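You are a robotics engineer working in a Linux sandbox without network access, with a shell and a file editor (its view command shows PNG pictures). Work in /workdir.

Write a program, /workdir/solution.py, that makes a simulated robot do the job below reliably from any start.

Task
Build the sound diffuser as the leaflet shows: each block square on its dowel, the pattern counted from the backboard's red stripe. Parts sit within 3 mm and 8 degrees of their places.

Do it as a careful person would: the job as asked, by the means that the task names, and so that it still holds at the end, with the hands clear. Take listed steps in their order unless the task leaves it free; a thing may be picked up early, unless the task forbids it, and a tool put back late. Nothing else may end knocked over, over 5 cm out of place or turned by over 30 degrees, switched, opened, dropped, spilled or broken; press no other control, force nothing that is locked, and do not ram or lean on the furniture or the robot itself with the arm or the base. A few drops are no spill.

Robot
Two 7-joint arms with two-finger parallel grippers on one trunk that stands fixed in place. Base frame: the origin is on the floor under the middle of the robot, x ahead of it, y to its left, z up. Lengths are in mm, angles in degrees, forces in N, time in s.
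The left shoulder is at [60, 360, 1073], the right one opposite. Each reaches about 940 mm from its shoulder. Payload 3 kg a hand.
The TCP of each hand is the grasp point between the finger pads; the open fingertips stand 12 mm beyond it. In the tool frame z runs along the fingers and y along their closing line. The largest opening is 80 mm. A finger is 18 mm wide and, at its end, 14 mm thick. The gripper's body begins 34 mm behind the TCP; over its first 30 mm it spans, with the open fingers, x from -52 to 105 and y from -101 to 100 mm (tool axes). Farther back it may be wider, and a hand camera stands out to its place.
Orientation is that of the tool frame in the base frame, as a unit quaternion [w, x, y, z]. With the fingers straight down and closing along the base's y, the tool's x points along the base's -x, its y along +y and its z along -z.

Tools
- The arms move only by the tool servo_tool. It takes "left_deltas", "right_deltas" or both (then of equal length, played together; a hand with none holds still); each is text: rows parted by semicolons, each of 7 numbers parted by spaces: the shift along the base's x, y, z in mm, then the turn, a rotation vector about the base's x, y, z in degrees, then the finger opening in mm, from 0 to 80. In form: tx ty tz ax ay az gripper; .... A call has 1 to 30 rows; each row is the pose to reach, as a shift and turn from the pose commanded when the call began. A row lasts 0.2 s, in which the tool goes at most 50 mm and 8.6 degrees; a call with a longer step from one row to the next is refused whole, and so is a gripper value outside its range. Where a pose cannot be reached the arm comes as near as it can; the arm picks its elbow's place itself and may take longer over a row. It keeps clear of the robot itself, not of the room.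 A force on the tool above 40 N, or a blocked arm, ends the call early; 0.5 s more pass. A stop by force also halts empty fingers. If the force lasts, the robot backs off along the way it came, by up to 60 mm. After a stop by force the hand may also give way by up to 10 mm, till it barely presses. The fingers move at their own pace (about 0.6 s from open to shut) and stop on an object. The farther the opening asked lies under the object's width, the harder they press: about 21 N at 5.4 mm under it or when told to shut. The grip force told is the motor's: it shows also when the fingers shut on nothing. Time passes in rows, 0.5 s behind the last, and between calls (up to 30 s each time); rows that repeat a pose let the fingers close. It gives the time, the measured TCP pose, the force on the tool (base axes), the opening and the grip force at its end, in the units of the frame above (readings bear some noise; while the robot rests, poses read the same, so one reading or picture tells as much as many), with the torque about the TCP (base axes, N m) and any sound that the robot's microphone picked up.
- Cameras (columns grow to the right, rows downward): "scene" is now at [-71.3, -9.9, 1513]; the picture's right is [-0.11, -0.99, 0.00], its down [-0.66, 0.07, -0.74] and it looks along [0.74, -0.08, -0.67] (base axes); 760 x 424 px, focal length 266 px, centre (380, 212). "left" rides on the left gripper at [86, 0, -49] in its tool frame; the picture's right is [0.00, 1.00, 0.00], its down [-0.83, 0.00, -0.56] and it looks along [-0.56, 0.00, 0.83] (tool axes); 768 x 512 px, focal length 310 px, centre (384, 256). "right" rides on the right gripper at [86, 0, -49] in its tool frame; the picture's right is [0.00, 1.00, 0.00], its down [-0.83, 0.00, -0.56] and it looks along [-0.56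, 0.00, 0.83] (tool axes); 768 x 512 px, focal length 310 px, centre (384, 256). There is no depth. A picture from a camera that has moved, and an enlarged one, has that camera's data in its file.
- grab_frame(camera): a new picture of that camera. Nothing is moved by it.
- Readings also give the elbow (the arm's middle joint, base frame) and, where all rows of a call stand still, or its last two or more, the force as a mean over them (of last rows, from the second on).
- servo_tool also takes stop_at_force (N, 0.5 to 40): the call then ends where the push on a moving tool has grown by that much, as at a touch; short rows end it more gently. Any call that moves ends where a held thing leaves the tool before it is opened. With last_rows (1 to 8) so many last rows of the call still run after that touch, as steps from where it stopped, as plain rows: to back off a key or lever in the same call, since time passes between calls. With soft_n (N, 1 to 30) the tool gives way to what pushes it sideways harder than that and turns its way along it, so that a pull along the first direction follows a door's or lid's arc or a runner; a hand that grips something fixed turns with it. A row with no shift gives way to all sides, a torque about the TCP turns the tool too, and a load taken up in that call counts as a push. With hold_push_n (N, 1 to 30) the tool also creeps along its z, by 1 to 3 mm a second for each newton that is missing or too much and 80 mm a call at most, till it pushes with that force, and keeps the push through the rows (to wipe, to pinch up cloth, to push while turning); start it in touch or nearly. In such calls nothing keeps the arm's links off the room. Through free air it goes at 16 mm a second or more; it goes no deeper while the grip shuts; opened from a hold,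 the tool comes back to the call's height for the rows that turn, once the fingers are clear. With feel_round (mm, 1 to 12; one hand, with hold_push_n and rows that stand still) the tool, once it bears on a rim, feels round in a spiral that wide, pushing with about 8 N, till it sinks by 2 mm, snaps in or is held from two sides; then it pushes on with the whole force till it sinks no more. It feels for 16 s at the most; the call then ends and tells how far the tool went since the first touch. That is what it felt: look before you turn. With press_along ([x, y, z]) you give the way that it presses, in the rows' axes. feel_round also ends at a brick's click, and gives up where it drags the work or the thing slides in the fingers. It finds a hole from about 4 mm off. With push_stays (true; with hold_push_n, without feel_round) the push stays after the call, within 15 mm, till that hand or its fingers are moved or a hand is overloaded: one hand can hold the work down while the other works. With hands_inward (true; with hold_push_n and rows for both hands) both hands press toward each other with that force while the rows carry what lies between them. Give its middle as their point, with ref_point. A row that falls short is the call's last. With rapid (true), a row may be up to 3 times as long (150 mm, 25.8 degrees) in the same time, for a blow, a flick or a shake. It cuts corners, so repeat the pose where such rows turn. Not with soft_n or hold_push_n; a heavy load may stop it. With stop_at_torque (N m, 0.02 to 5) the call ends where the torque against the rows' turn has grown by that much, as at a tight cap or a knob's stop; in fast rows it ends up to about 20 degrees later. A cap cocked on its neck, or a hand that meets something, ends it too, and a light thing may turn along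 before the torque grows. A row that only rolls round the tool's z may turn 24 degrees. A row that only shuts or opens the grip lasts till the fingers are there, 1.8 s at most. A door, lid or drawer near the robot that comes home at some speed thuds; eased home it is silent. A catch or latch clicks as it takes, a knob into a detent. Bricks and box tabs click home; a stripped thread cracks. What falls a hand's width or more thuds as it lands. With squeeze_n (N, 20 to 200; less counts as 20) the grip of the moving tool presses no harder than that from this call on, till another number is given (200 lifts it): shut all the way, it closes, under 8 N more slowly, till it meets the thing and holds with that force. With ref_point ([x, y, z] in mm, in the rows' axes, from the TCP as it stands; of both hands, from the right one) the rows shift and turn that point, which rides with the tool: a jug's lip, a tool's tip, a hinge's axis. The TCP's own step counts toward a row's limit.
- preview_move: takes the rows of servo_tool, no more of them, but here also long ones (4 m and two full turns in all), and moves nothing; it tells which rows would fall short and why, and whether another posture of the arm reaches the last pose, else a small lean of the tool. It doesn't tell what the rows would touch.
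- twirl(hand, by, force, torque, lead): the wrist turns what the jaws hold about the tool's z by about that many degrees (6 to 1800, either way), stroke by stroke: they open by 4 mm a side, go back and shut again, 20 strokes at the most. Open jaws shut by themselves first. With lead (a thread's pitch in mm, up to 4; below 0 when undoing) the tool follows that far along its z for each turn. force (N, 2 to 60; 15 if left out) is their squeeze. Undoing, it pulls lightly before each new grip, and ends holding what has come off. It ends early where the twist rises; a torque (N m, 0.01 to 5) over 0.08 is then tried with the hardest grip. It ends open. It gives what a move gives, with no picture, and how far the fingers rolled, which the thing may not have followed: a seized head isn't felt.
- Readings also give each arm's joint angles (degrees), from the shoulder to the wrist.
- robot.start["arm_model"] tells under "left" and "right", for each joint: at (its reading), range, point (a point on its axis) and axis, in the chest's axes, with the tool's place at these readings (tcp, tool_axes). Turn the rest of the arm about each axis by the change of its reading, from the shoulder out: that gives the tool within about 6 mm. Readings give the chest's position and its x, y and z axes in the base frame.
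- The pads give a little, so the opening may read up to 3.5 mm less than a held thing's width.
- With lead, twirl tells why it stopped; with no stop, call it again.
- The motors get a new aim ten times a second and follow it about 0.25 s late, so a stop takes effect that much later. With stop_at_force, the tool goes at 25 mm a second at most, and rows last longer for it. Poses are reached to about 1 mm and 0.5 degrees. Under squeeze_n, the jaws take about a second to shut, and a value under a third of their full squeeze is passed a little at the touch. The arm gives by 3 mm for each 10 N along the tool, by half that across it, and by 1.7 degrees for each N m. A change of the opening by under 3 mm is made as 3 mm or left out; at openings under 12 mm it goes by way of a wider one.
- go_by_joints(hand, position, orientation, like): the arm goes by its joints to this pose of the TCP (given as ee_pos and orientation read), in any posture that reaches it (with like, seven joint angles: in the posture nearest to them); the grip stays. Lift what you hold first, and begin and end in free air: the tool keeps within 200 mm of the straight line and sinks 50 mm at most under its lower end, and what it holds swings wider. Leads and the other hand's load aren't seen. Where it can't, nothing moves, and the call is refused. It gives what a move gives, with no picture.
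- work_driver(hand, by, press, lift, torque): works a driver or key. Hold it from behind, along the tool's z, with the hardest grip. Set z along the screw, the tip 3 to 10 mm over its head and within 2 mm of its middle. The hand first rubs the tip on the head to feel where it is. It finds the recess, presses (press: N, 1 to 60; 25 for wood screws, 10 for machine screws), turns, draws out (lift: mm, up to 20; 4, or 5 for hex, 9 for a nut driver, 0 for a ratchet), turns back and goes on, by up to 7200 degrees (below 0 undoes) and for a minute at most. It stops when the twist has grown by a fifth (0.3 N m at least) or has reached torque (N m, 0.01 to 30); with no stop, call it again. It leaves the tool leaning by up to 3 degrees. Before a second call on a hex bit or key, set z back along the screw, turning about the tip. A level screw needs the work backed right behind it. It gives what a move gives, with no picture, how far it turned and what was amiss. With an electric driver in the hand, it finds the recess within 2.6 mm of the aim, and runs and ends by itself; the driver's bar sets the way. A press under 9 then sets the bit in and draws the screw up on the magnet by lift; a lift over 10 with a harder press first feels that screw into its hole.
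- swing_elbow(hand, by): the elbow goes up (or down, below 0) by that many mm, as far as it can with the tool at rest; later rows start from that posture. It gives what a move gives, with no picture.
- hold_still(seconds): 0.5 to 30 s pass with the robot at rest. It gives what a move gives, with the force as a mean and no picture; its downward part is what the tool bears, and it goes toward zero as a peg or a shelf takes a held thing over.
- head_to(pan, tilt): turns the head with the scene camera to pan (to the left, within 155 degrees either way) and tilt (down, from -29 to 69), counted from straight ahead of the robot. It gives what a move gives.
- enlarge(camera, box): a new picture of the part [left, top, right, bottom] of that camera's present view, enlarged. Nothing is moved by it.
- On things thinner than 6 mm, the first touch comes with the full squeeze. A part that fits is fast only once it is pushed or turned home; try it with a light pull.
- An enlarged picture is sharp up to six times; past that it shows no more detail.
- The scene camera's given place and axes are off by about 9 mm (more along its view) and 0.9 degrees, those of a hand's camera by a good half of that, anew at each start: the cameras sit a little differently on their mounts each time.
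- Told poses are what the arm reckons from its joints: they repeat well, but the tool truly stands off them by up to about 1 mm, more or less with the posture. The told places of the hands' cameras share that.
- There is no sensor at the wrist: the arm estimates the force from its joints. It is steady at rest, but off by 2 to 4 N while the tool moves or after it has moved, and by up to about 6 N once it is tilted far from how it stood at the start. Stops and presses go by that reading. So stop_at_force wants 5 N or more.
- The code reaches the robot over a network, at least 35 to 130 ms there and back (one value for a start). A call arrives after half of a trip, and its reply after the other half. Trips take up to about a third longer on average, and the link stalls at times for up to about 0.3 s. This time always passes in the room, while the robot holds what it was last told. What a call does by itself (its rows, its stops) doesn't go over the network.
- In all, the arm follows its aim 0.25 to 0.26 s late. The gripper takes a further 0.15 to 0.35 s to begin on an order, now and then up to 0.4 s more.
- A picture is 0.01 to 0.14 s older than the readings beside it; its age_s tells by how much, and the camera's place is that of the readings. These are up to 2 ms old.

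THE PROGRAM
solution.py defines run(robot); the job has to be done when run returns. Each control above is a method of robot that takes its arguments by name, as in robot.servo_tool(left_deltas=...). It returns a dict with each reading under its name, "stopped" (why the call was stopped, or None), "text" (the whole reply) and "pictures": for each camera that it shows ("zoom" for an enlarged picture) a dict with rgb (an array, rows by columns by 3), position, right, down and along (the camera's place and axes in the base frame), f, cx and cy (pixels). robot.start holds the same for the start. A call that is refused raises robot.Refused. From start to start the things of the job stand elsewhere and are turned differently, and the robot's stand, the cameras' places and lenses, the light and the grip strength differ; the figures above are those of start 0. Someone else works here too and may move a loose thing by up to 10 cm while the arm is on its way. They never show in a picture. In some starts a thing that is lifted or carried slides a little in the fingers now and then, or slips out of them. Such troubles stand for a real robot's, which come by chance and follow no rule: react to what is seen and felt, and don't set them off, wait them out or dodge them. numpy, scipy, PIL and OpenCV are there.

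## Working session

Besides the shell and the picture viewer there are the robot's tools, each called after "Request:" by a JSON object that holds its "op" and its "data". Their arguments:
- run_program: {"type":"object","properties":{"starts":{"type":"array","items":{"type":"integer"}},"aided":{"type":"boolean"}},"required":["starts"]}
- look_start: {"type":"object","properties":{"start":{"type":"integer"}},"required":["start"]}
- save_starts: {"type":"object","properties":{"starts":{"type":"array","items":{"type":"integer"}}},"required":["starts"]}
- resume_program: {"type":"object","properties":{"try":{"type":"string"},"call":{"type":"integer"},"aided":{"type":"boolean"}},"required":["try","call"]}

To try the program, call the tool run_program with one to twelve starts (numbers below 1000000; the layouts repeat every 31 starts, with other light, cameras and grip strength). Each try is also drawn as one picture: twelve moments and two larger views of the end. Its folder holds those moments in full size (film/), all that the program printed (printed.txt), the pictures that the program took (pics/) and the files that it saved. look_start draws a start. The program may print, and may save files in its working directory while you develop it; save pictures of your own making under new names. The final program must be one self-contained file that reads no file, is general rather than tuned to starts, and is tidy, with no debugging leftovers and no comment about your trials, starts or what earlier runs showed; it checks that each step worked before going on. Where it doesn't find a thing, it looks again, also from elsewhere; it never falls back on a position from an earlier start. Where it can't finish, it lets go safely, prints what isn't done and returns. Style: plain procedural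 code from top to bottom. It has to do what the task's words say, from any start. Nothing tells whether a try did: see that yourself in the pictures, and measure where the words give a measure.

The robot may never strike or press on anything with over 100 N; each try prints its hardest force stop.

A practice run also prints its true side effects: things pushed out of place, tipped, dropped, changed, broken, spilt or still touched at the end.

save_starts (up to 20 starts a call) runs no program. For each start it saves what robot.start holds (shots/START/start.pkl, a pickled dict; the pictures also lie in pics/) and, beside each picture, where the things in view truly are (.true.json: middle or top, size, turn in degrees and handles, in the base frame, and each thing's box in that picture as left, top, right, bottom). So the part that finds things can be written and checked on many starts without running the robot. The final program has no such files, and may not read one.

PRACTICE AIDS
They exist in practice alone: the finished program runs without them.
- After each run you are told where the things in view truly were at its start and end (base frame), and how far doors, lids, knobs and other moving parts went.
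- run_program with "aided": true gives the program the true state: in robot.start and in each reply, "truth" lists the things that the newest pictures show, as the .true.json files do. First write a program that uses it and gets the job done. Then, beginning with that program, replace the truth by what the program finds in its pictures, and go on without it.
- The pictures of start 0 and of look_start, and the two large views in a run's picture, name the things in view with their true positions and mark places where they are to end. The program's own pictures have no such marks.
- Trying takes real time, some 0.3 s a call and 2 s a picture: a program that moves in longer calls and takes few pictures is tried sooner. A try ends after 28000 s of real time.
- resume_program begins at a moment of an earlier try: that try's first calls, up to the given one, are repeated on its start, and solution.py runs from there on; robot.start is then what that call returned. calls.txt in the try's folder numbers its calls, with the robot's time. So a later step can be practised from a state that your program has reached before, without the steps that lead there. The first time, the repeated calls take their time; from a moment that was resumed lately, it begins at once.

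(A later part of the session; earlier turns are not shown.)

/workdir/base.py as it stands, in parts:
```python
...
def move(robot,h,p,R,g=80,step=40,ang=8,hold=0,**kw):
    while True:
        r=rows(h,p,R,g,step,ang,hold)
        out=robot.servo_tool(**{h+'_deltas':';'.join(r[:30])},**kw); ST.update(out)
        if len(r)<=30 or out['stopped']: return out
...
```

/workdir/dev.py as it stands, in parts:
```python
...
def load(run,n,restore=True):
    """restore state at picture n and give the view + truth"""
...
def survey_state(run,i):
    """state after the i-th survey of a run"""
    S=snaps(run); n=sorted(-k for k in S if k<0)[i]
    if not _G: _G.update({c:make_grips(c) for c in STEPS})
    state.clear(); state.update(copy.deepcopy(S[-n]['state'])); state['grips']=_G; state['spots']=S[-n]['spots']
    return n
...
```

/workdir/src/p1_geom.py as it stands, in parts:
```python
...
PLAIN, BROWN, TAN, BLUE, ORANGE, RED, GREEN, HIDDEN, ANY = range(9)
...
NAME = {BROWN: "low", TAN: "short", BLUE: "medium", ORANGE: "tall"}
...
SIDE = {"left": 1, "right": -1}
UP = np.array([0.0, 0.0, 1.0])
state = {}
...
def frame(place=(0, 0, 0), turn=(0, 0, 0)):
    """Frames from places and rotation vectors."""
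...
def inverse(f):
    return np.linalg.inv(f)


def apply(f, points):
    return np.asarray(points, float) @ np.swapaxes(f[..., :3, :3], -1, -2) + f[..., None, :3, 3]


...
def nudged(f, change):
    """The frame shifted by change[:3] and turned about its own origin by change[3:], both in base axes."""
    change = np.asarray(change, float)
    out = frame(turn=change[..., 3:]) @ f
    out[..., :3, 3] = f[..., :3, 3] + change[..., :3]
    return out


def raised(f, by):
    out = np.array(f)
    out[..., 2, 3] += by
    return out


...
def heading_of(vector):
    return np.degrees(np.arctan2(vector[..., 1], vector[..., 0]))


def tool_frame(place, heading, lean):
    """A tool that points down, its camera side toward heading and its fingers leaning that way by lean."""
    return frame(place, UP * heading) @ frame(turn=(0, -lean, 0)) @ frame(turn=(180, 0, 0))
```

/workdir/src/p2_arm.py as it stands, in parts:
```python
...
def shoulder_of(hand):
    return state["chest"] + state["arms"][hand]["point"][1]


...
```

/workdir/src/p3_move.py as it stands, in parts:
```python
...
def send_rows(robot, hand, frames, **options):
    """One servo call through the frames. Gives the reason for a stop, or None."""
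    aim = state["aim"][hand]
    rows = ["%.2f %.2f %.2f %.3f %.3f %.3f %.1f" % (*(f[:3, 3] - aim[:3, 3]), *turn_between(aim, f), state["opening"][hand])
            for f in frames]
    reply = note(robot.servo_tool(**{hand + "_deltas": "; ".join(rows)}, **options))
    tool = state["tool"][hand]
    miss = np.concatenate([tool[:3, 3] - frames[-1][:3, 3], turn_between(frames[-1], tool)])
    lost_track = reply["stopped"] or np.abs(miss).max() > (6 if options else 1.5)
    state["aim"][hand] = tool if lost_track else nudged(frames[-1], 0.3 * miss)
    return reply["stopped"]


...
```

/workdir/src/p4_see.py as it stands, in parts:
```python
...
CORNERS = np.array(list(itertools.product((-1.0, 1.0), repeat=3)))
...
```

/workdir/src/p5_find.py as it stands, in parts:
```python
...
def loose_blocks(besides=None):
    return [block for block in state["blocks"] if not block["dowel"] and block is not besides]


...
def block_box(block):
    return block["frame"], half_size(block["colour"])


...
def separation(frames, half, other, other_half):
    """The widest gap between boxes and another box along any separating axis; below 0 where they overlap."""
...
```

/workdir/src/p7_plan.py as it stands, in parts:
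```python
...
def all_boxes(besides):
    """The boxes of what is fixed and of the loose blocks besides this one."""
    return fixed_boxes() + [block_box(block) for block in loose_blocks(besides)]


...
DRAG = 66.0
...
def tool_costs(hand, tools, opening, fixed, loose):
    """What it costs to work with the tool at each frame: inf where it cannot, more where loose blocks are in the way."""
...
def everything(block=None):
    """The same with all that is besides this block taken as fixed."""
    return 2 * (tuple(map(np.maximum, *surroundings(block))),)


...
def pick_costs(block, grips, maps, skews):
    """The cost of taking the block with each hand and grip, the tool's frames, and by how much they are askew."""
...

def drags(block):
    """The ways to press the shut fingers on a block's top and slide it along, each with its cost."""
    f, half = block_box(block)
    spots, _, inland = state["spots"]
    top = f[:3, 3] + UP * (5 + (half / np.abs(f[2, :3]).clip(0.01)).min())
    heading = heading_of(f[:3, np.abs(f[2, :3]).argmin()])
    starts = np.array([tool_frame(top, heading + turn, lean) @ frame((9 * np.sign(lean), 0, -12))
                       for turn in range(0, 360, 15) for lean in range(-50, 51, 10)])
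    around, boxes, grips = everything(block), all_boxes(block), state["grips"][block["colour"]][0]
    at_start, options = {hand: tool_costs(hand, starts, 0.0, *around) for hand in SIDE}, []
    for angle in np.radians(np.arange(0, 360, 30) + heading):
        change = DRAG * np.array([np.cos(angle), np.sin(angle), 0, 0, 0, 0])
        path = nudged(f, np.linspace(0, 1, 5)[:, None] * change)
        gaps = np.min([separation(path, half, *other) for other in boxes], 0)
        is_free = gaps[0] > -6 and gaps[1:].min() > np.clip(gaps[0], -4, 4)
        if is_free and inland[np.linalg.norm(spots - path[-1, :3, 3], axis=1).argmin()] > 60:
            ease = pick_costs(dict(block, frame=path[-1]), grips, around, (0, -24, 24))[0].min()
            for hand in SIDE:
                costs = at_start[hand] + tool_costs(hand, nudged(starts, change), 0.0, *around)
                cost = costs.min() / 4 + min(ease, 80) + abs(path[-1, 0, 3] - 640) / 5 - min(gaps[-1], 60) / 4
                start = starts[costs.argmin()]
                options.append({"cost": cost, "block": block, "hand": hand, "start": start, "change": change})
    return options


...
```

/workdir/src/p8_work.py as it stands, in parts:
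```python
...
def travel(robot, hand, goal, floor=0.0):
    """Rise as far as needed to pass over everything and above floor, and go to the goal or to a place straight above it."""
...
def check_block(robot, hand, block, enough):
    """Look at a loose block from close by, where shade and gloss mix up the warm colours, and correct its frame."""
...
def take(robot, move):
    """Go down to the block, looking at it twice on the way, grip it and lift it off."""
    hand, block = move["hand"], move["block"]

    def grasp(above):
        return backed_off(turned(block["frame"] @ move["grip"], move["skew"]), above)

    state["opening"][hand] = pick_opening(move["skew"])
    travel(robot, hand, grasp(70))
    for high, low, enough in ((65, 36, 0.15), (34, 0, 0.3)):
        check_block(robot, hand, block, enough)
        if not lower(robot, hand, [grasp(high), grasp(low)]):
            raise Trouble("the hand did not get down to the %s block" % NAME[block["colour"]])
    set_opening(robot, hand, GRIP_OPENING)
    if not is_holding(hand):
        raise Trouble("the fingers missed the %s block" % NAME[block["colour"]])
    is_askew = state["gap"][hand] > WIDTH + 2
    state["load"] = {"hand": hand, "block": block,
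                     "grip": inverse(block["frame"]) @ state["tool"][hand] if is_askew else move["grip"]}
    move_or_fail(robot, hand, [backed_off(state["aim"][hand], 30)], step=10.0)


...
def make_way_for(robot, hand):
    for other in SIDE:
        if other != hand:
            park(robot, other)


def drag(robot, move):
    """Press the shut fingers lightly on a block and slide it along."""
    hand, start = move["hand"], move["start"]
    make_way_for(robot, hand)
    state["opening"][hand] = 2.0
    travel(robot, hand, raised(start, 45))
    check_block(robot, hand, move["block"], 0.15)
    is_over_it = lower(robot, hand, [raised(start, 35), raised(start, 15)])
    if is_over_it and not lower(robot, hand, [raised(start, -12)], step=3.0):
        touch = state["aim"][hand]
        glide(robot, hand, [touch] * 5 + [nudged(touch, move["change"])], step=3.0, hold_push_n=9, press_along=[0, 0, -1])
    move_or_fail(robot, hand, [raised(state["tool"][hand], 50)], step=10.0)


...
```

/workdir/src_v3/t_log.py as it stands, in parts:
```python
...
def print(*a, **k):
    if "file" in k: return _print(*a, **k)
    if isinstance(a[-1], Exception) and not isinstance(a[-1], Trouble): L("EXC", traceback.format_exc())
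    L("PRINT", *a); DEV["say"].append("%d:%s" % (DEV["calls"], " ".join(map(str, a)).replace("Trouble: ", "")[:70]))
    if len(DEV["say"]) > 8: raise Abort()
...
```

```bash
cd /workdir && cat src/t_log.py; cat summ.py; cat build.sh; cat t_drag.py
```

```text
# ======== development tail (not part of the final program)
import pickle, time, copy, traceback
np.set_printoptions(precision=1, suppress=True, linewidth=200)
DEV = {"log": open("log.txt", "w", buffering=1), "n": 0, "truth": None, "snaps": {}, "clock": 0.0, "calls": 0, "say": [], "seat": None}
class Abort(BaseException): pass
def L(*a): print("%4d %6.1f" % (DEV["calls"], DEV["clock"]), *a, file=DEV["log"])
_print = print
def print(*a, **k):
    if "file" in k: return _print(*a, **k)
    if isinstance(a[-1], Exception) and not isinstance(a[-1], Trouble): L("EXC", traceback.format_exc())
    L("PRINT", *a); DEV["say"].append("%d:%s" % (DEV["calls"], " ".join(map(str, a)).replace("Trouble: ", "")[:70]))
    if len(DEV["say"]) > 8: raise Abort()
def snap(): return copy.deepcopy({k: v for k, v in state.items() if k not in ("grips", "spots")})
class Spy:
    def __init__(s, r): s.r = r; s.start = r.start; s.Refused = r.Refused
    def __getattr__(s, name):
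        def call(**k):
            rep = getattr(s.r, name)(**k); DEV["calls"] += 1; DEV["clock"] = rep.get("clock", DEV["clock"])
            if name in ("grab_frame", "enlarge"):
                DEV["n"] += 1; T = rep.get("truth"); DEV["truth"] = T["things"] if isinstance(T, dict) else T
                pic = list(rep["pictures"].values())[0]
                DEV["snaps"][DEV["n"]] = dict(state=snap(), truth=DEV["truth"], cam=k["camera"], call=DEV["calls"], pic={a: b for a, b in pic.items() if a != "rgb"})
            if "hold_push_n" in k and DEV["seat"] is not None: L("  feel" if "feel_round" in k else "  press", rep["left_ee_pos" if "left_deltas" in k else "right_ee_pos"] - DEV["seat"][:3, 3], (rep.get("stopped") or "none")[:200])
            elif rep.get("stopped"): L("   stop:", rep["stopped"][:100])
            if "sound" in rep.get("text", "").lower() or "thud" in rep.get("text", ""): L("   text:", [l for l in rep["text"].split("\n") if "sound" in l.lower() or "thud" in l])
            return rep
        return call
def near_truth(f, name):
    T = [t for t in DEV["truth"] or [] if t["name"].startswith(name)]
    if not T: return ""
    t = min(T, key=lambda t: np.linalg.norm(f[:3, 3] - t["centre"]))
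    return "err %s dyaw %.1f tilt %s" % (f[:3, 3] - t["centre"], (heading_of(f[:3, 0]) - t["yaw"] + 45) % 90 - 45, t["tilt"])
def wrap(name, after, before=None):
    fn = globals()[name]
    def w(*a, **k):
        if before: before(*a, **k)
        t = time.time(); out = fn(*a, **k); after(out, time.time() - t, *a, **k); return out
    globals()[name] = w
def lean_of(f): return int(np.degrees(np.arccos(min(1, -f[2, 2]))))
def _move(m, t, *a):
    if m: L("MOVE", NAME[m["block"]["colour"]], m["hand"], m["block"]["frame"][:3, 3].round(), "->", m["dowel"] or m["goal"][:3, 3].round(), "lean", lean_of(m["take"]), lean_of(m["put"]), "skew", m["skew"], "cost %.0f  %.0fs" % (m["cost"], t), "grip", m["grip"][:3, 3], "z %.1f %.1f" % (m["block"]["frame"][2, 2], m["goal"][2, 2]), "sure %.1f" % m["block"]["sure"])
wrap("dragging_move", lambda m, t, *a: L("PRINT turning", m and (m["hand"], m["block"]["frame"][:3, 3].round(), m["cost"])))
wrap("next_move", _move); wrap("early_move", _move)
def _ev(out, t, views, f, colour, others):
    if len(views) == 1 and not DEV.get("quiet"): L("  pic", DEV["n"], "evidence %.2f" % out, near_truth(f, NAME[colour]))
wrap("evidence", _ev)
wrap("fit_held", lambda out, t, view, colour, start: L("  pic", DEV["n"], "held %.2f" % out[1], "shift", (out[0][:3, 3] - start[:3, 3]) @ view["tool"][:3, :3], "turn", turn_between(start, out[0]) @ view["tool"][:3, :3], near_truth(out[0], NAME[colour])))
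wrap("fit_board", lambda out, t, views, start, *a: L("  pic", DEV["n"], "board %.2f" % out[1], "shift", out[0][:3, 3] - start[:3, 3], "turn %.2f" % turn_between(start, out[0])[2]))
def _lower(out, t, robot, hand, way, **k):
    if not out: L("  lower", state["tool"][hand][:3, 3] - way[-1][:3, 3], turn_between(way[-1], state["tool"][hand]), "step", k.get("step"))
wrap("lower", _lower)
wrap("slide_home", lambda out, t, robot, hand, tool, w: L("  home", out, state["tool"][hand][:3, 3] - tool[:3, 3]), lambda robot, hand, tool, w: DEV.update(seat=tool))
def _travel(out, t, robot, hand, goal, *a):
    dq = state["joints"][hand] - solve_arm(hand, state["tool"][hand][None])[0][0]; d = state["tool"][hand][:3, 3] - goal[:3, 3]
    if not a or np.abs(d[:2]).max() > 2: L("  travel", hand, d, "dq", dq.round().astype(int))
wrap("travel", _travel)
wrap("take", lambda out, t, robot, m: L("  gap", state["gap"][m["hand"]], state["squeeze"][m["hand"]]))
def _seat(out, t, views, block):
    DEV["quiet"] = False
    if len(views) == 1 or not block["dowel"]: L("  seated", bool(block["dowel"]), block["frame"][:3, 3], near_truth(block["frame"], NAME[block["colour"]]))
wrap("check_seat", _seat, lambda *a: DEV.update(quiet=True))
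def _survey(out, t, *a):
    L("SURVEY %.0fs" % t, "pic", DEV["n"], len(state["blocks"]), "blocks, placed", len(placed_blocks()), "board", state["board"][:3, 3], "%.1f" % heading_of(state["board"][:3, 0]), "leaflet", state["leaflet"][:3, 3].round(), "".join(map(str, state["pattern"].values())))
    DEV["snaps"][-DEV["n"]] = dict(state=snap(), spots=state["spots"])
wrap("survey", _survey)
_run = run
def run(robot):
    t = time.time()
    try: _run(Spy(robot))
    except Abort: DEV["say"].append("ABORT")
    except Exception: L(traceback.format_exc()); DEV["say"].append(traceback.format_exc()[-400:])
    DEV["snaps"][0] = dict(state=snap()); pickle.dump(DEV["snaps"], open("snaps.pkl", "wb"))
    _print("%.0fs sim, %.0fs real, %d placed;" % (DEV["clock"], time.time() - t, len(placed_blocks())), " | ".join(DEV["say"])[-600:])
import sys,re,glob,os
# one line per move that had something to remark (all with -a)
every='-a' in sys.argv
for pat in [a for a in sys.argv[1:] if a!='-a']:
  for run in sorted(glob.glob(f'runs/{pat}*')):
    lines=[]; cur=['','']; n=feel=0
    for l in open(f'{run}/log.txt'):
        w=l.split()
        if len(w)<3: continue
        nums=lambda s:[float(x) for x in re.findall(r'-?\d+\.\d*',s)]
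        if w[2]=='MOVE':
            lines.append(cur); n+=1
            m=re.search(r'MOVE (\w+) (\w)\w+ \[\s*(-?\d+)\.\s+(-?\d+)\..*?-> (.*?) lean (\d+) (\d+) skew (\S+).* z (\S+) (\S+)',l); cur=['%s %s %s (%s,%s)>%s %s/%s%s%s:'%(w[0],m[1][:3],m[2],m[3],m[4],re.sub(r'[ .]+',' ',m[5]),m[6],m[7],'' if m[8]=='0' else ' sk'+m[8],'' if m[9]==m[10]=='1.0' else ' z%s>%s'%(m[9],m[10])),'']
        elif w[2]=='lower':
            v=nums(l.split('lower')[1])
            if 'step None' in l or max(map(abs,v[:2]))>3: cur[1]+=' L%s(%.0f,%.0f,%.0f)'%(w[0],*v[:3])
        elif w[2] in('feel','press'):
            v=nums(l.split(w[2])[1]); feel+=w[2]=='press'
            if v[2]>4 or every or w[2]=='feel': cur[1]+=' %s(%.1f,%.1f,%.0f)'%(w[2][0].upper(),*v[:3])
        elif w[2]=='home' and w[3]=='False': cur[1]+=' miss'
        elif w[2]=='PRINT' and 'built' not in l: cur[1]+=' !'+w[0]+' '+l.split('PRINT')[1].strip().replace('Trouble: ','')[:70]
        elif w[2]=='SURVEY' and (w[6]!='16' or 0<int(w[9])<16 or every): cur[1]+=' [survey %s/%s]'%(w[6],w[9])
        elif w[2]=='seated' and w[3]=='False': cur[1]+=' UNSEATED'
        elif w[2]=='text:': cur[1]+=' SOUND'+w[0]
        elif w[2]=='pic' and w[4]=='held':
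            v=nums(l.split('shift')[1].split('err')[0]); e=nums(l.split('err')[1].split('dyaw')[0]) if 'err' in l else [0]
            if max(map(abs,v[:3]))>3.5 or max(map(abs,v[3:6]))>3.5 or float(w[5])<0.65 or 4<max(map(abs,e))<40: cur[1]+=' h%s(%s %.0f,%.0f,%.0f° e%.0f)'%(w[3],w[5],v[0],v[2],v[4],max(map(abs,e)))
        elif w[2]=='pic' and w[4] in('evidence','board') and float(w[5])<0.45: cur[1]+=' %s%s(%s)'%(w[4][0],w[3],w[5])
    lines.append(cur)
    print('==',os.path.basename(run),n,'moves',feel,'presses')
    for a,b in lines:
        if b or every: print(' ',(a+b)[:330])
#!/bin/sh
# usage: build.sh [dev]
cd /workdir; cat src/p[0-9]*.py > solution.py; [ "$1" = dev ] && cat src/t_log.py >> solution.py; python -m py_compile solution.py && wc -l solution.py
from dev import *
for run,i in (('017_start181',-1),('017_start181',-2),('017_start185',-1),('015_start119',-2)):
    n=survey_state(run,i)
    print(run,n,[(NAME[b['colour']],b['frame'][:3,3].round()) for b in loose_blocks()], 'board',state['board'][:3,3],heading_of(state['board'][:3,0]))
    t=time.time()
    for b in loose_blocks():
        if b['frame'][2,3]<state['table']+45 and b['colour']==ORANGE:
            for o in sorted(drags(b),key=lambda o:o['cost'])[:4]:
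                s=o['start']; print('  ',b['frame'][:3,3].round(),'%.0f'%o['cost'],o['hand'],o['change'][:2].round(),'lean',np.degrees(np.arccos(-s[2,2])).round(),'x',s[:3,0].round(2))
    print(time.time()-t)
```

```bash
cd /workdir && sed -n '285,322p;465,486p' runs/020_start220/calls.txt | tr '\n' ';' | sed 's/ s /s /g; s/servo_tool/S/g; s/grab_frame/G/g'; echo; cat > t_strip.py <<'EOF'
import sys,glob,os,json,cv2,numpy as np
run=sys.argv[1]
P=sorted(glob.glob(f'runs/{run}/pics/*.png'),key=lambda x:int(os.path.basename(x).split('_')[0]))
P=[p for p in P if not os.path.basename(p).startswith('000_')]
C=[int(l.split()[0]) for l in open(f'runs/{run}/calls.txt') if 'grab_frame' in l or 'enlarge' in l]
tiles=[]
for c in map(int,sys.argv[2:]):
    i=int(np.argmin(np.abs(np.array(C)-c))); im=cv2.imread(P[i]); im=im/np.percentile(im,98); im=np.clip(255*np.clip(im,0,1)**.7,0,255).astype(np.uint8)
    im=cv2.resize(im,(480,320),interpolation=cv2.INTER_AREA); j=json.load(open(P[i][:-3]+'json'))
    cv2.putText(im,'%d %s %s'%(C[i],os.path.basename(P[i])[:-4],np.round(j['position']).astype(int)),(4,16),0,.5,(0,255,0),2); tiles.append(im)
while len(tiles)%3: tiles.append(tiles[0]*0)
cv2.imwrite('pics/strip.png',np.vstack([np.hstack(tiles[i:i+3]) for i in range(0,len(tiles),3)]))
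EOF
```

```text
285 548.7s S;286 549.8s S;287 550.1s G;288 556.1s S;289 557.0s S;290 561.6s S;291 561.6s G;292 563.7s S;293 563.8s G;294 566.0s S;295 567.6s S;296 568.7s S;297 572.7s S;298 572.8s G;299 575.8s S;300 575.9s G;301 577.2s S;302 580.0s S;303 582.1s S;304 582.9s S;305 584.2s S;306 585.6s S;307 586.7s S;308 586.8s G;309 592.5s S;310 593.9s S;311 599.0s S;312 599.8s S;313 599.9s G;314 601.9s S;315 602.0s G;316 604.3s S;317 605.8s S;318 607.0s S;319 608.4s S;320 613.1s S;321 614.4s head_to;322 614.4s G;465 869.3s S;466 870.2s S;467 872.8s S;468 873.6s S;469 874.9s S;470 876.3s S;471 877.4s S;472 877.5s G;473 882.9s S;474 883.8s S;475 889.2s S;476 890.1s S;477 890.1s G;478 892.3s S;479 892.3s G;480 894.6s S;481 896.2s S;482 897.3s S;483 899.3s S;484 904.2s S;485 905.6s head_to;486 905.6s G;
```

```bash
cd /workdir && python t_strip.py 020_start220 120 313 315 321 477 479 485 487 497
```

```text
(no output)
```

View /workdir/pics/strip.png

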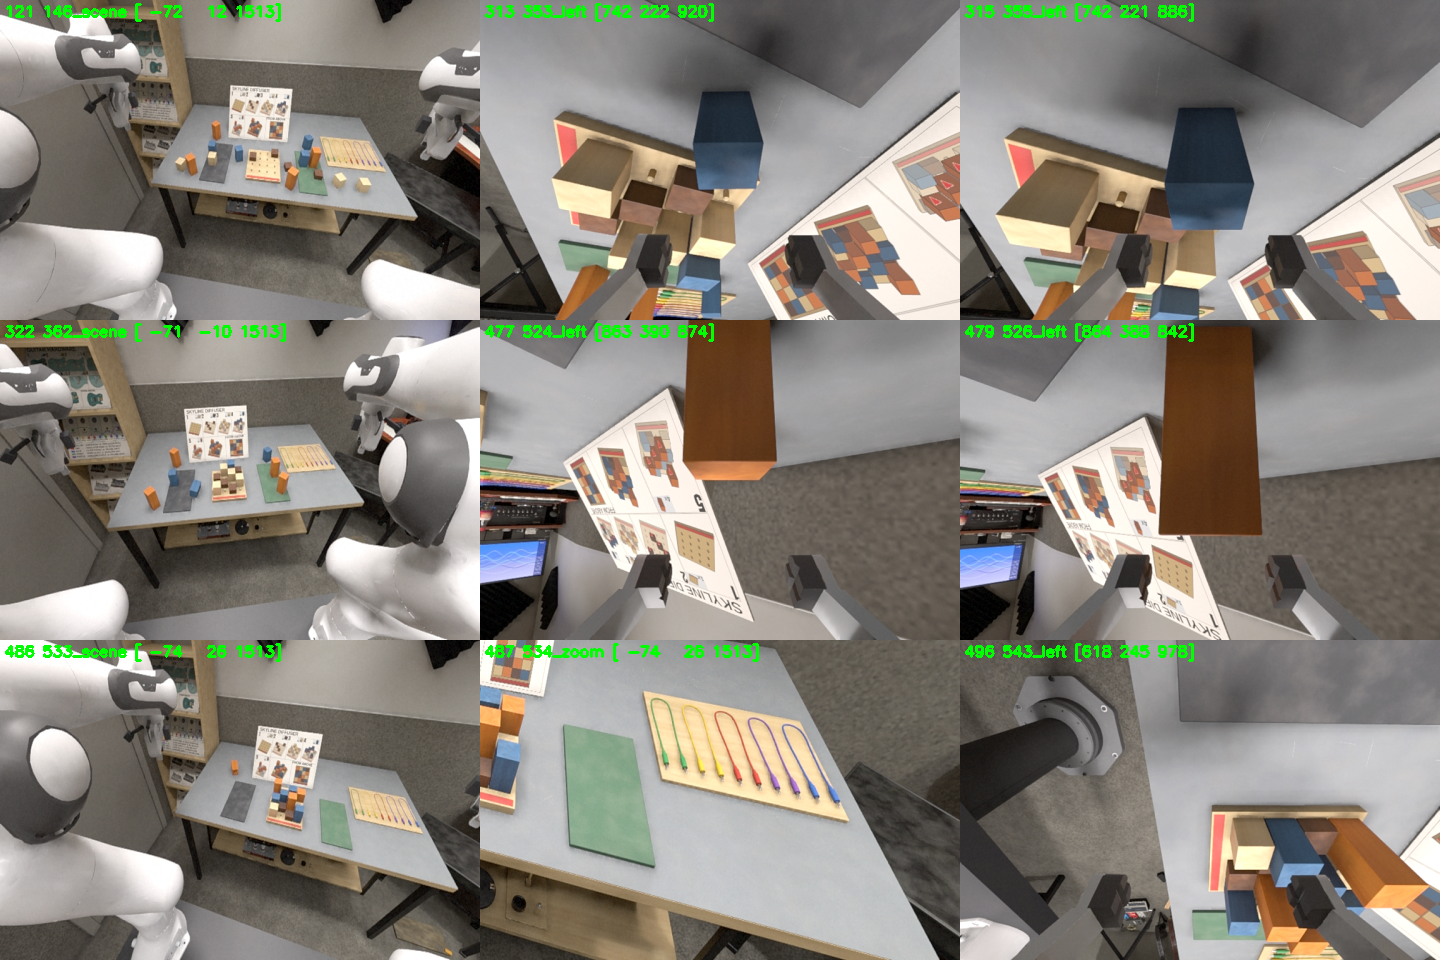

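```bash
cd /workdir && sed -n 60,80p dev.py; cat mk_slip.sh; python summ.py 019_start198 | cut -c1-260; cat > t_far.py <<'EOF'
from dev import *
n=survey_state('019_start198',-1)
for b in loose_blocks(): print(NAME[b['colour']],b['frame'][:3,3].round(),b['frame'][:3,2].round(2))
print(shoulder_of('left'),state['table'])
EOF
python t_far.py
```

```text
    if not _G: _G.update({c:make_grips(c) for c in STEPS})
    state.clear(); state.update(copy.deepcopy(S[-n]['state'])); state['grips']=_G; state['spots']=S[-n]['spots']
    return n
def survey_views(run,n):
    views=[load(run,k,False)[0] for k in range(n-13,n+1)]
    return views[:3]+views[4:]
cat > solution.py <<EOF
import numpy as np
def run(robot):
    H="$1"; G=$2; kw=dict($3)
    def show(tag, r):
        g=robot.grab_frame(camera=H); T=g["truth"]; T=T["things"] if isinstance(T,dict) else T
        p=np.array(r[H+"_ee_pos"]); t=min((t for t in T if "low" in t["name"]), key=lambda t: np.linalg.norm(p-t["centre"]))
        print(tag, r["clock"], p, r[H+"_finger_gap"], r[H+"_finger_force"], str(r["stopped"])[:20], t["centre"], t["tilt"], t["yaw"])
    def go(zs): return robot.servo_tool(**{H+"_deltas": "; ".join("0 0 %g 0 0 0 %g" % (z, G) for z in zs)}, **kw)
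    r=go([0]*5); show("shut", r); print(r[H+"_orientation"])
    for i in range(7):
        r=go([$4]); show("lift", r)
        if r["stopped"]: break
    show("later", robot.hold_still(seconds=1))
EOF
== 019_start198 14 moves 3 presses
  30 med r (859,-426)>[ 660 -549 784 ] 31/37 sk-24 z0.4>1.0: h18(0.91 -5,2,-4° e1)
  45 low r (593,137)>(3, 3) 29/30: P(0.6,1.2,12) F(-0.7,0.5,0)
  92 low r (704,-365)>(1, 1) 30/30: P(-0.1,0.2,12) F(-0.6,-0.5,0)
  234 med r (660,-549)>(3, 2) 37/37: SOUND244 !244 the right arm was stopped: stopped in row 21 (right hand): the held th [survey 16/8]
  314 med l (778,290)>(0, 3) 7/7: !333 turning None !333 no medium block can be brought to its dowel [survey 16/11] !364 turning None !364 no medium block can be brought to its dowel [survey 16/11] !393 turning None !393 no medium block can be brought to its d
tall [774. 212. 802.] [-0. -0.  1.]
tall [730. 509. 793.] [-0. -0.  1.]
tall [ 685. -134.  793.] [-0.  0.  1.]
tall [ 785. -331.  802.] [-0.  0.  1.]
medium [963. -77. 762.] [0.92 0.4  0.  ]
[  60.1  360.  1072.9] 740.2244967410726
```

Request:
{"op": "save_starts", "data": {"starts": [220,198]}}

```text
shots/220: start.pkl, pics/000_scene.true.json, pics/000_right.true.json, pics/000_left.true.json
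shots/198: start.pkl, pics/000_scene.true.json, pics/000_right.true.json, pics/000_left.true.json
```

```bash
cd /workdir && cp -r src src_v4 && python - <<'EOF'
import re
p='src/p7_plan.py'; s=open(p).read()
i=s.index('def drags(block):')
s=s[:i]+'''def drags(block, ahead):
    """The ways to press the shut fingers on a block's top and slide it along, each with its cost.
    They press ahead of the middle, by that share of the way to the top's rim."""
    f, half = block_box(block)
    spots, _, inland = state["spots"]
    top = f[:3, 3] + UP * (5 + (half / np.abs(f[2, :3]).clip(0.01)).min())
    heading = heading_of(f[:3, np.abs(f[2, :3]).argmin()])
    on_middle = np.array([tool_frame(top, heading + turn, lean) @ frame((9 * np.sign(lean), 0, -12))
                          for turn in range(0, 360, 15) for lean in range(-50, 51, 10)])
    around, boxes, grips, options = everything(block), all_boxes(block), state["grips"][block["colour"]][0], []
    for angle in np.radians(np.arange(0, 360, 30) + heading):
        way = np.array([np.cos(angle), np.sin(angle), 0, 0, 0, 0])
        path = nudged(f, np.linspace(0, DRAG, 5)[:, None] * way)
        gaps = np.min([separation(path, half, *other) for other in boxes], 0)
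        is_free = gaps[0] > -6 and gaps[1:].min() > np.clip(gaps[0], -4, 4)
        if is_free and inland[np.linalg.norm(spots - path[-1, :3, 3], axis=1).argmin()] > 60:
            ease = pick_costs(dict(block, frame=path[-1]), grips, around, (0, -24, 24))[0].min()
            starts = nudged(on_middle, ahead * ((half - 4) / np.abs(way[:3] @ f[:3, :3]).clip(0.01)).min() * way)
            for hand in SIDE:
                costs = sum(tool_costs(hand, nudged(starts, along * way), 0.0, *around) for along in (0, DRAG))
                cost = costs.min() / 4 + min(ease, 80) + abs(path[-1, 0, 3] - 640) / 5 - min(gaps[-1], 60) / 4
                press = inverse(f) @ starts[costs.argmin()]
                options.append({"cost": cost, "block": block, "hand": hand, "press": press, "change": DRAG * way})
    return options


def dragging_move(colour):
    """For low-lying blocks of this colour that no grip reaches: the best way to drag one to a better place, or None."""
    low = [block for block in loose_blocks() if block["colour"] == colour and block["frame"][2, 3] < state["table"] + 45]
    for ahead in (0.0, 0.5, 0.8, 1.0):
        options = [option for block in low for option in drags(block, ahead) if np.isfinite(option["cost"])]
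        if options:
            return min(options, key=cost_of)
    return None
'''
open(p,'w').write(s)
p='src/p8_work.py'; s=open(p).read()
s=s.replace('''    hand, start = move["hand"], move["start"]
    make_way_for(robot, hand)
    state["opening"][hand] = 2.0
    travel(robot, hand, raised(start, 45))
    check_block(robot, hand, move["block"], 0.15)
''','''    hand, block = move["hand"], move["block"]
    make_way_for(robot, hand)
    state["opening"][hand] = 2.0
    travel(robot, hand, raised(block["frame"] @ move["press"], 45))
    check_block(robot, hand, block, 0.15)
    start = block["frame"] @ move["press"]
''')
open(p,'w').write(s)
EOF
cat > t_far.py <<'EOF'
from dev import *
def show(tag):
    b=[b for b in loose_blocks() if b['frame'][0,3]>900][0]
    t=time.time()
    for ahead in (0,.5,.8,1):
        o=min(drags(b,ahead),key=cost_of,default=None)
        if o and np.isfinite(o['cost']):
            s=b['frame']@o['press']; print(tag,ahead,'%.0f'%o['cost'],o['hand'],o['change'][:2].round(),s[:3,3].round(),'lean',np.degrees(np.arccos(-s[2,2])).round(),'x',s[:3,0].round(2),'%.1fs'%(time.time()-t)); return
    print(tag,'none','%.1fs'%(time.time()-t))
n=survey_state('019_start198',-1)
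show('198')
b=[b for b in loose_blocks() if b['frame'][0,3]>900][0]; b['colour']=ORANGE
for x,yaw in ((1002,0),(1002,20),(1002,45),(990,45),(975,90),(985,90),(1012,0)):
    b['frame']=frame((x,384,762),UP*(yaw+90))@frame(turn=(90,0,0)); show((x,yaw))
EOF
python t_far.py; grep -n "def nudged" -A8 src/p1_geom.py; grep -n "def flat_spots" -A32 src/p5_find.py
```

```text
198 none 1.9s
(1002, 0) 1 55 left [-66.   0.] [953. 384. 804.] lean 40.0 x [-0.77  0.   -0.64] 7.4s
(1002, 20) 1 58 left [-62. -23.] [953. 368. 804.] lean 50.0 x [ 0.63 -0.11  0.77] 6.4s
(1002, 45) none 4.9s
(990, 45) 1 59 left [-64. -17.] [952. 375. 804.] lean 50.0 x [ 0.64 -0.    0.77] 5.3s
(975, 90) 0.8 129 left [-66.   0.] [957. 384. 804.] lean 50.0 x [ 0.64 -0.    0.77] 4.5s
(985, 90) none 6.0s
(1012, 0) none 5.2s
63:def nudged(f, change):
64-    """The frame shifted by change[:3] and turned about its own origin by change[3:], both in base axes."""
65-    change = np.asarray(change, float)
66-    out = frame(turn=change[..., 3:]) @ f
67-    out[..., :3, 3] = f[..., :3, 3] + change[..., :3]
68-    return out
69-
70-
71-def raised(f, by):
303:def flat_spots(views):
304-    """Points on the table, each with its distance from the nearest rim of any flat thing and from the table's edge."""
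305-    xs, ys = np.arange(420, 1000, 4.0), state["board"][1, 3] + np.arange(-700, 700, 4.0)
306-    grid = np.stack(np.meshgrid(xs, ys, [state["table"] + 4]), -1)[:, :, 0]
307-    shown, rims, pale = np.zeros((3, len(ys), len(xs)))
308-    kernel = np.ones((3, 3), np.uint8)
309-    for view in uncovered(views, state["blocks"]):
310-        spots = pixels(view, grid)[0]
311-        label, tone = look_up(view["label"], spots), cv2.medianBlur(look_up(view["tone"], spots), 3)
312-        clear = cv2.erode(np.uint8(label != HIDDEN), kernel, iterations=2)
313-        if (label == PLAIN).any():
314-            shown += clear
315-            rims += clear * (cv2.morphologyEx(tone, cv2.MORPH_GRADIENT, kernel) @ (2.0, 2.0, 1.0) > 0.3)
316-            pale += clear * (label == PLAIN) * (tone[..., 2] > np.percentile(tone[label == PLAIN, 2], 80) - 0.5)
317-    _, patches, sizes, _ = cv2.connectedComponentsWithStats(np.uint8((pale > 0.7 * shown) & (shown > 1)))
318-    bare = np.argwhere((patches > 0) & (sizes[patches, cv2.CC_STAT_AREA] > 600))[:, ::-1]
319-    taken = [(block["frame"][:2, 3] - grid[0, 0, :2]) / 4 for block in state["blocks"]]
320-    top = np.zeros(shown.shape, np.uint8)
321-    cv2.fillConvexPoly(top, cv2.convexHull(np.vstack([bare, *taken]).astype(np.int32)), 1)
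322-    top[[0, -1]] = 0
323-    room, inland = (4 * cv2.distanceTransform(area, cv2.DIST_L2, 3) for area in (top * np.uint8(rims <= 0.35 * shown), top))
324-    return grid[::4, ::4].reshape(-1, 3), room[::4, ::4].ravel(), inland[::4, ::4].ravel()
325-
326-
327-# ---------------------------------------------------------------- seeing how a block sits in the fingers
328-
329-def stray_edges(view, colour, frames):
330-    """For a block between the fingers at each of the frames: about how many sharp edges cross its faces."""
331-    middle = int(view["centre"][0])
332-    tone = np.median(view["tone"][:, middle - 24:middle + 24], 1)
333-    near, far = (np.roll(tone, k, 0) - np.roll(tone, -k, 0) for k in (2, 5))
334-    contrast, beyond = (np.sqrt(step ** 2 @ (2, 2, 1)) for step in (near, far - near))
335-    sharp = contrast - beyond
```

```bash
cd /workdir && cat > t_far2.py <<'EOF'
from dev import *
n=survey_state('019_start198',-1)
block=[b for b in loose_blocks() if b['frame'][0,3]>900][0]
f,half=block_box(block); spots,_,inland=state['spots']; boxes=all_boxes(block)
print(state['board'][:3,3],heading_of(state['board'][:3,0]),state['leaflet'][:3,3])
heading = heading_of(f[:3, np.abs(f[2, :3]).argmin()])
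for a in np.arange(0,360,30)+heading:
    way=np.array([np.cos(np.radians(a)),np.sin(np.radians(a)),0,0,0,0]); path=nudged(f,np.linspace(0,DRAG,5)[:,None]*way)
    gaps=np.min([separation(path,half,*o) for o in boxes],0)
    print(int(a),gaps.round(),inland[np.linalg.norm(spots-path[-1,:3,3],axis=1).argmin()])
c=apply(f,CORNERS*half); c=c[c[:,2]>770]; print(c.round(), np.linalg.norm(c[:,:2]-shoulder_of('right')[:2],axis=1))
EOF
python t_far2.py
```

```text
[789.66  22.47 758.14] -85.29289382185762 [986.98   6.51 745.23]
-66 [ -3.  -6.  -8. -10. -12.] 275.04028
-36 [ -3. -12. -19. -24. -30.] 290.3203
-6 [ -3. -14. -24. -30. -30.] 320.88037
23 [ -3. -15. -26. -30. -30.] 351.44043
53 [ -3. -12. -21. -30. -30.] 382.0005
83 [ -3.  -9. -12. -17. -21.] 408.74
113 [ -3.  -1.  -1.  -7. -12.] 378.18
143 [ -3.  -3. -15. -19. -26.] 362.9
173 [ -3.   1.  -8. -16. -18.] 347.62
203 [-3.  9.  9.  9.  9.] 343.8
233 [-3. 10. 23. 34. 42.] 301.55542
263 [-3.  3.  9. 15. 21.] 279.6466
[[ 918.  -73.  784.]
 [ 991.  -41.  784.]
 [ 935. -114.  784.]
 [1009.  -82.  784.]] [904.08 983.76 909.19 988.47]
```

```bash
cd /workdir && ./build.sh && awk 'length>124' solution.py | wc -l && python t_drag.py 2>&1 | head -3; sed -i 's/drags(b)/drags(b,0)/; s/o\[.start.\]/b["frame"]@o["press"]/' t_drag.py && python t_drag.py | cut -c1-200
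```

```text
1668 solution.py
0
017_start181 216 [('tall', array([ 908., -284.,  768.]))] board [764.19  33.19 758.74] 0.837202041947723
Traceback (most recent call last):
  File "/workdir/t_drag.py", line 8, in <module>
017_start181 216 [('tall', array([ 908., -284.,  768.]))] board [764.19  33.19 758.74] 0.837202041947723
   [ 908. -284.  768.] 77 right [-66.  -2.] lean 30.0 x [-0.83 -0.25 -0.5 ]
   [ 908. -284.  768.] 83 right [-58.  31.] lean 30.0 x [-0.83 -0.25 -0.5 ]
   [ 908. -284.  768.] 109 right [-56. -35.] lean 30.0 x [-0.83 -0.25 -0.5 ]
   [ 908. -284.  768.] 113 right [-35.  56.] lean 30.0 x [-0.83 -0.25 -0.5 ]
2.2003514766693115
017_start181 201 [('tall', array([ 908., -283.,  768.]))] board [764.13  33.34 758.92] 0.7819302270719863
   [ 908. -283.  768.] 81 right [-66.  -3.] lean 30.0 x [-0.83 -0.26 -0.5 ]
   [ 908. -283.  768.] 85 right [-58.  31.] lean 30.0 x [-0.83 -0.26 -0.5 ]
   [ 908. -283.  768.] 109 right [-56. -35.] lean 30.0 x [-0.83 -0.26 -0.5 ]
   [ 908. -283.  768.] 113 right [-35.  56.] lean 30.0 x [-0.83 -0.26 -0.5 ]
1.6707231998443604
017_start185 240 [('tall', array([751., 114., 763.]))] board [742.37 -14.46 759.16] -82.2236484848434
   [751. 114. 763.] 10 left [-60.  28.] lean 10.0 x [-0.09  0.98 -0.17]
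   [751. 114. 763.] 29 left [-38.  54.] lean 10.0 x [-0.09  0.98 -0.17]
   [751. 114. 763.] 36 left [-6. 66.] lean 10.0 x [-0.09  0.98 -0.17]
   [751. 114. 763.] 39 left [-66.  -6.] lean 10.0 x [-0.09  0.98 -0.17]
1.34906005859375
015_start119 187 [('tall', array([ 935., -277.,  763.]))] board [763.71  31.89 758.66] 0.810151009110975
   [ 935. -277.  763.] 72 right [-66.  -6.] lean 40.0 x [-0.76 -0.07 -0.64]
   [ 935. -277.  763.] 78 right [-60.  28.] lean 40.0 x [-0.76 -0.07 -0.64]
   [ 935. -277.  763.] 80 right [-54. -38.] lean 40.0 x [-0.76 -0.07 -0.64]
   [ 935. -277.  763.] 121 right [-38.  54.] lean 40.0 x [-0.76 -0.07 -0.64]
0.9935159683227539
```

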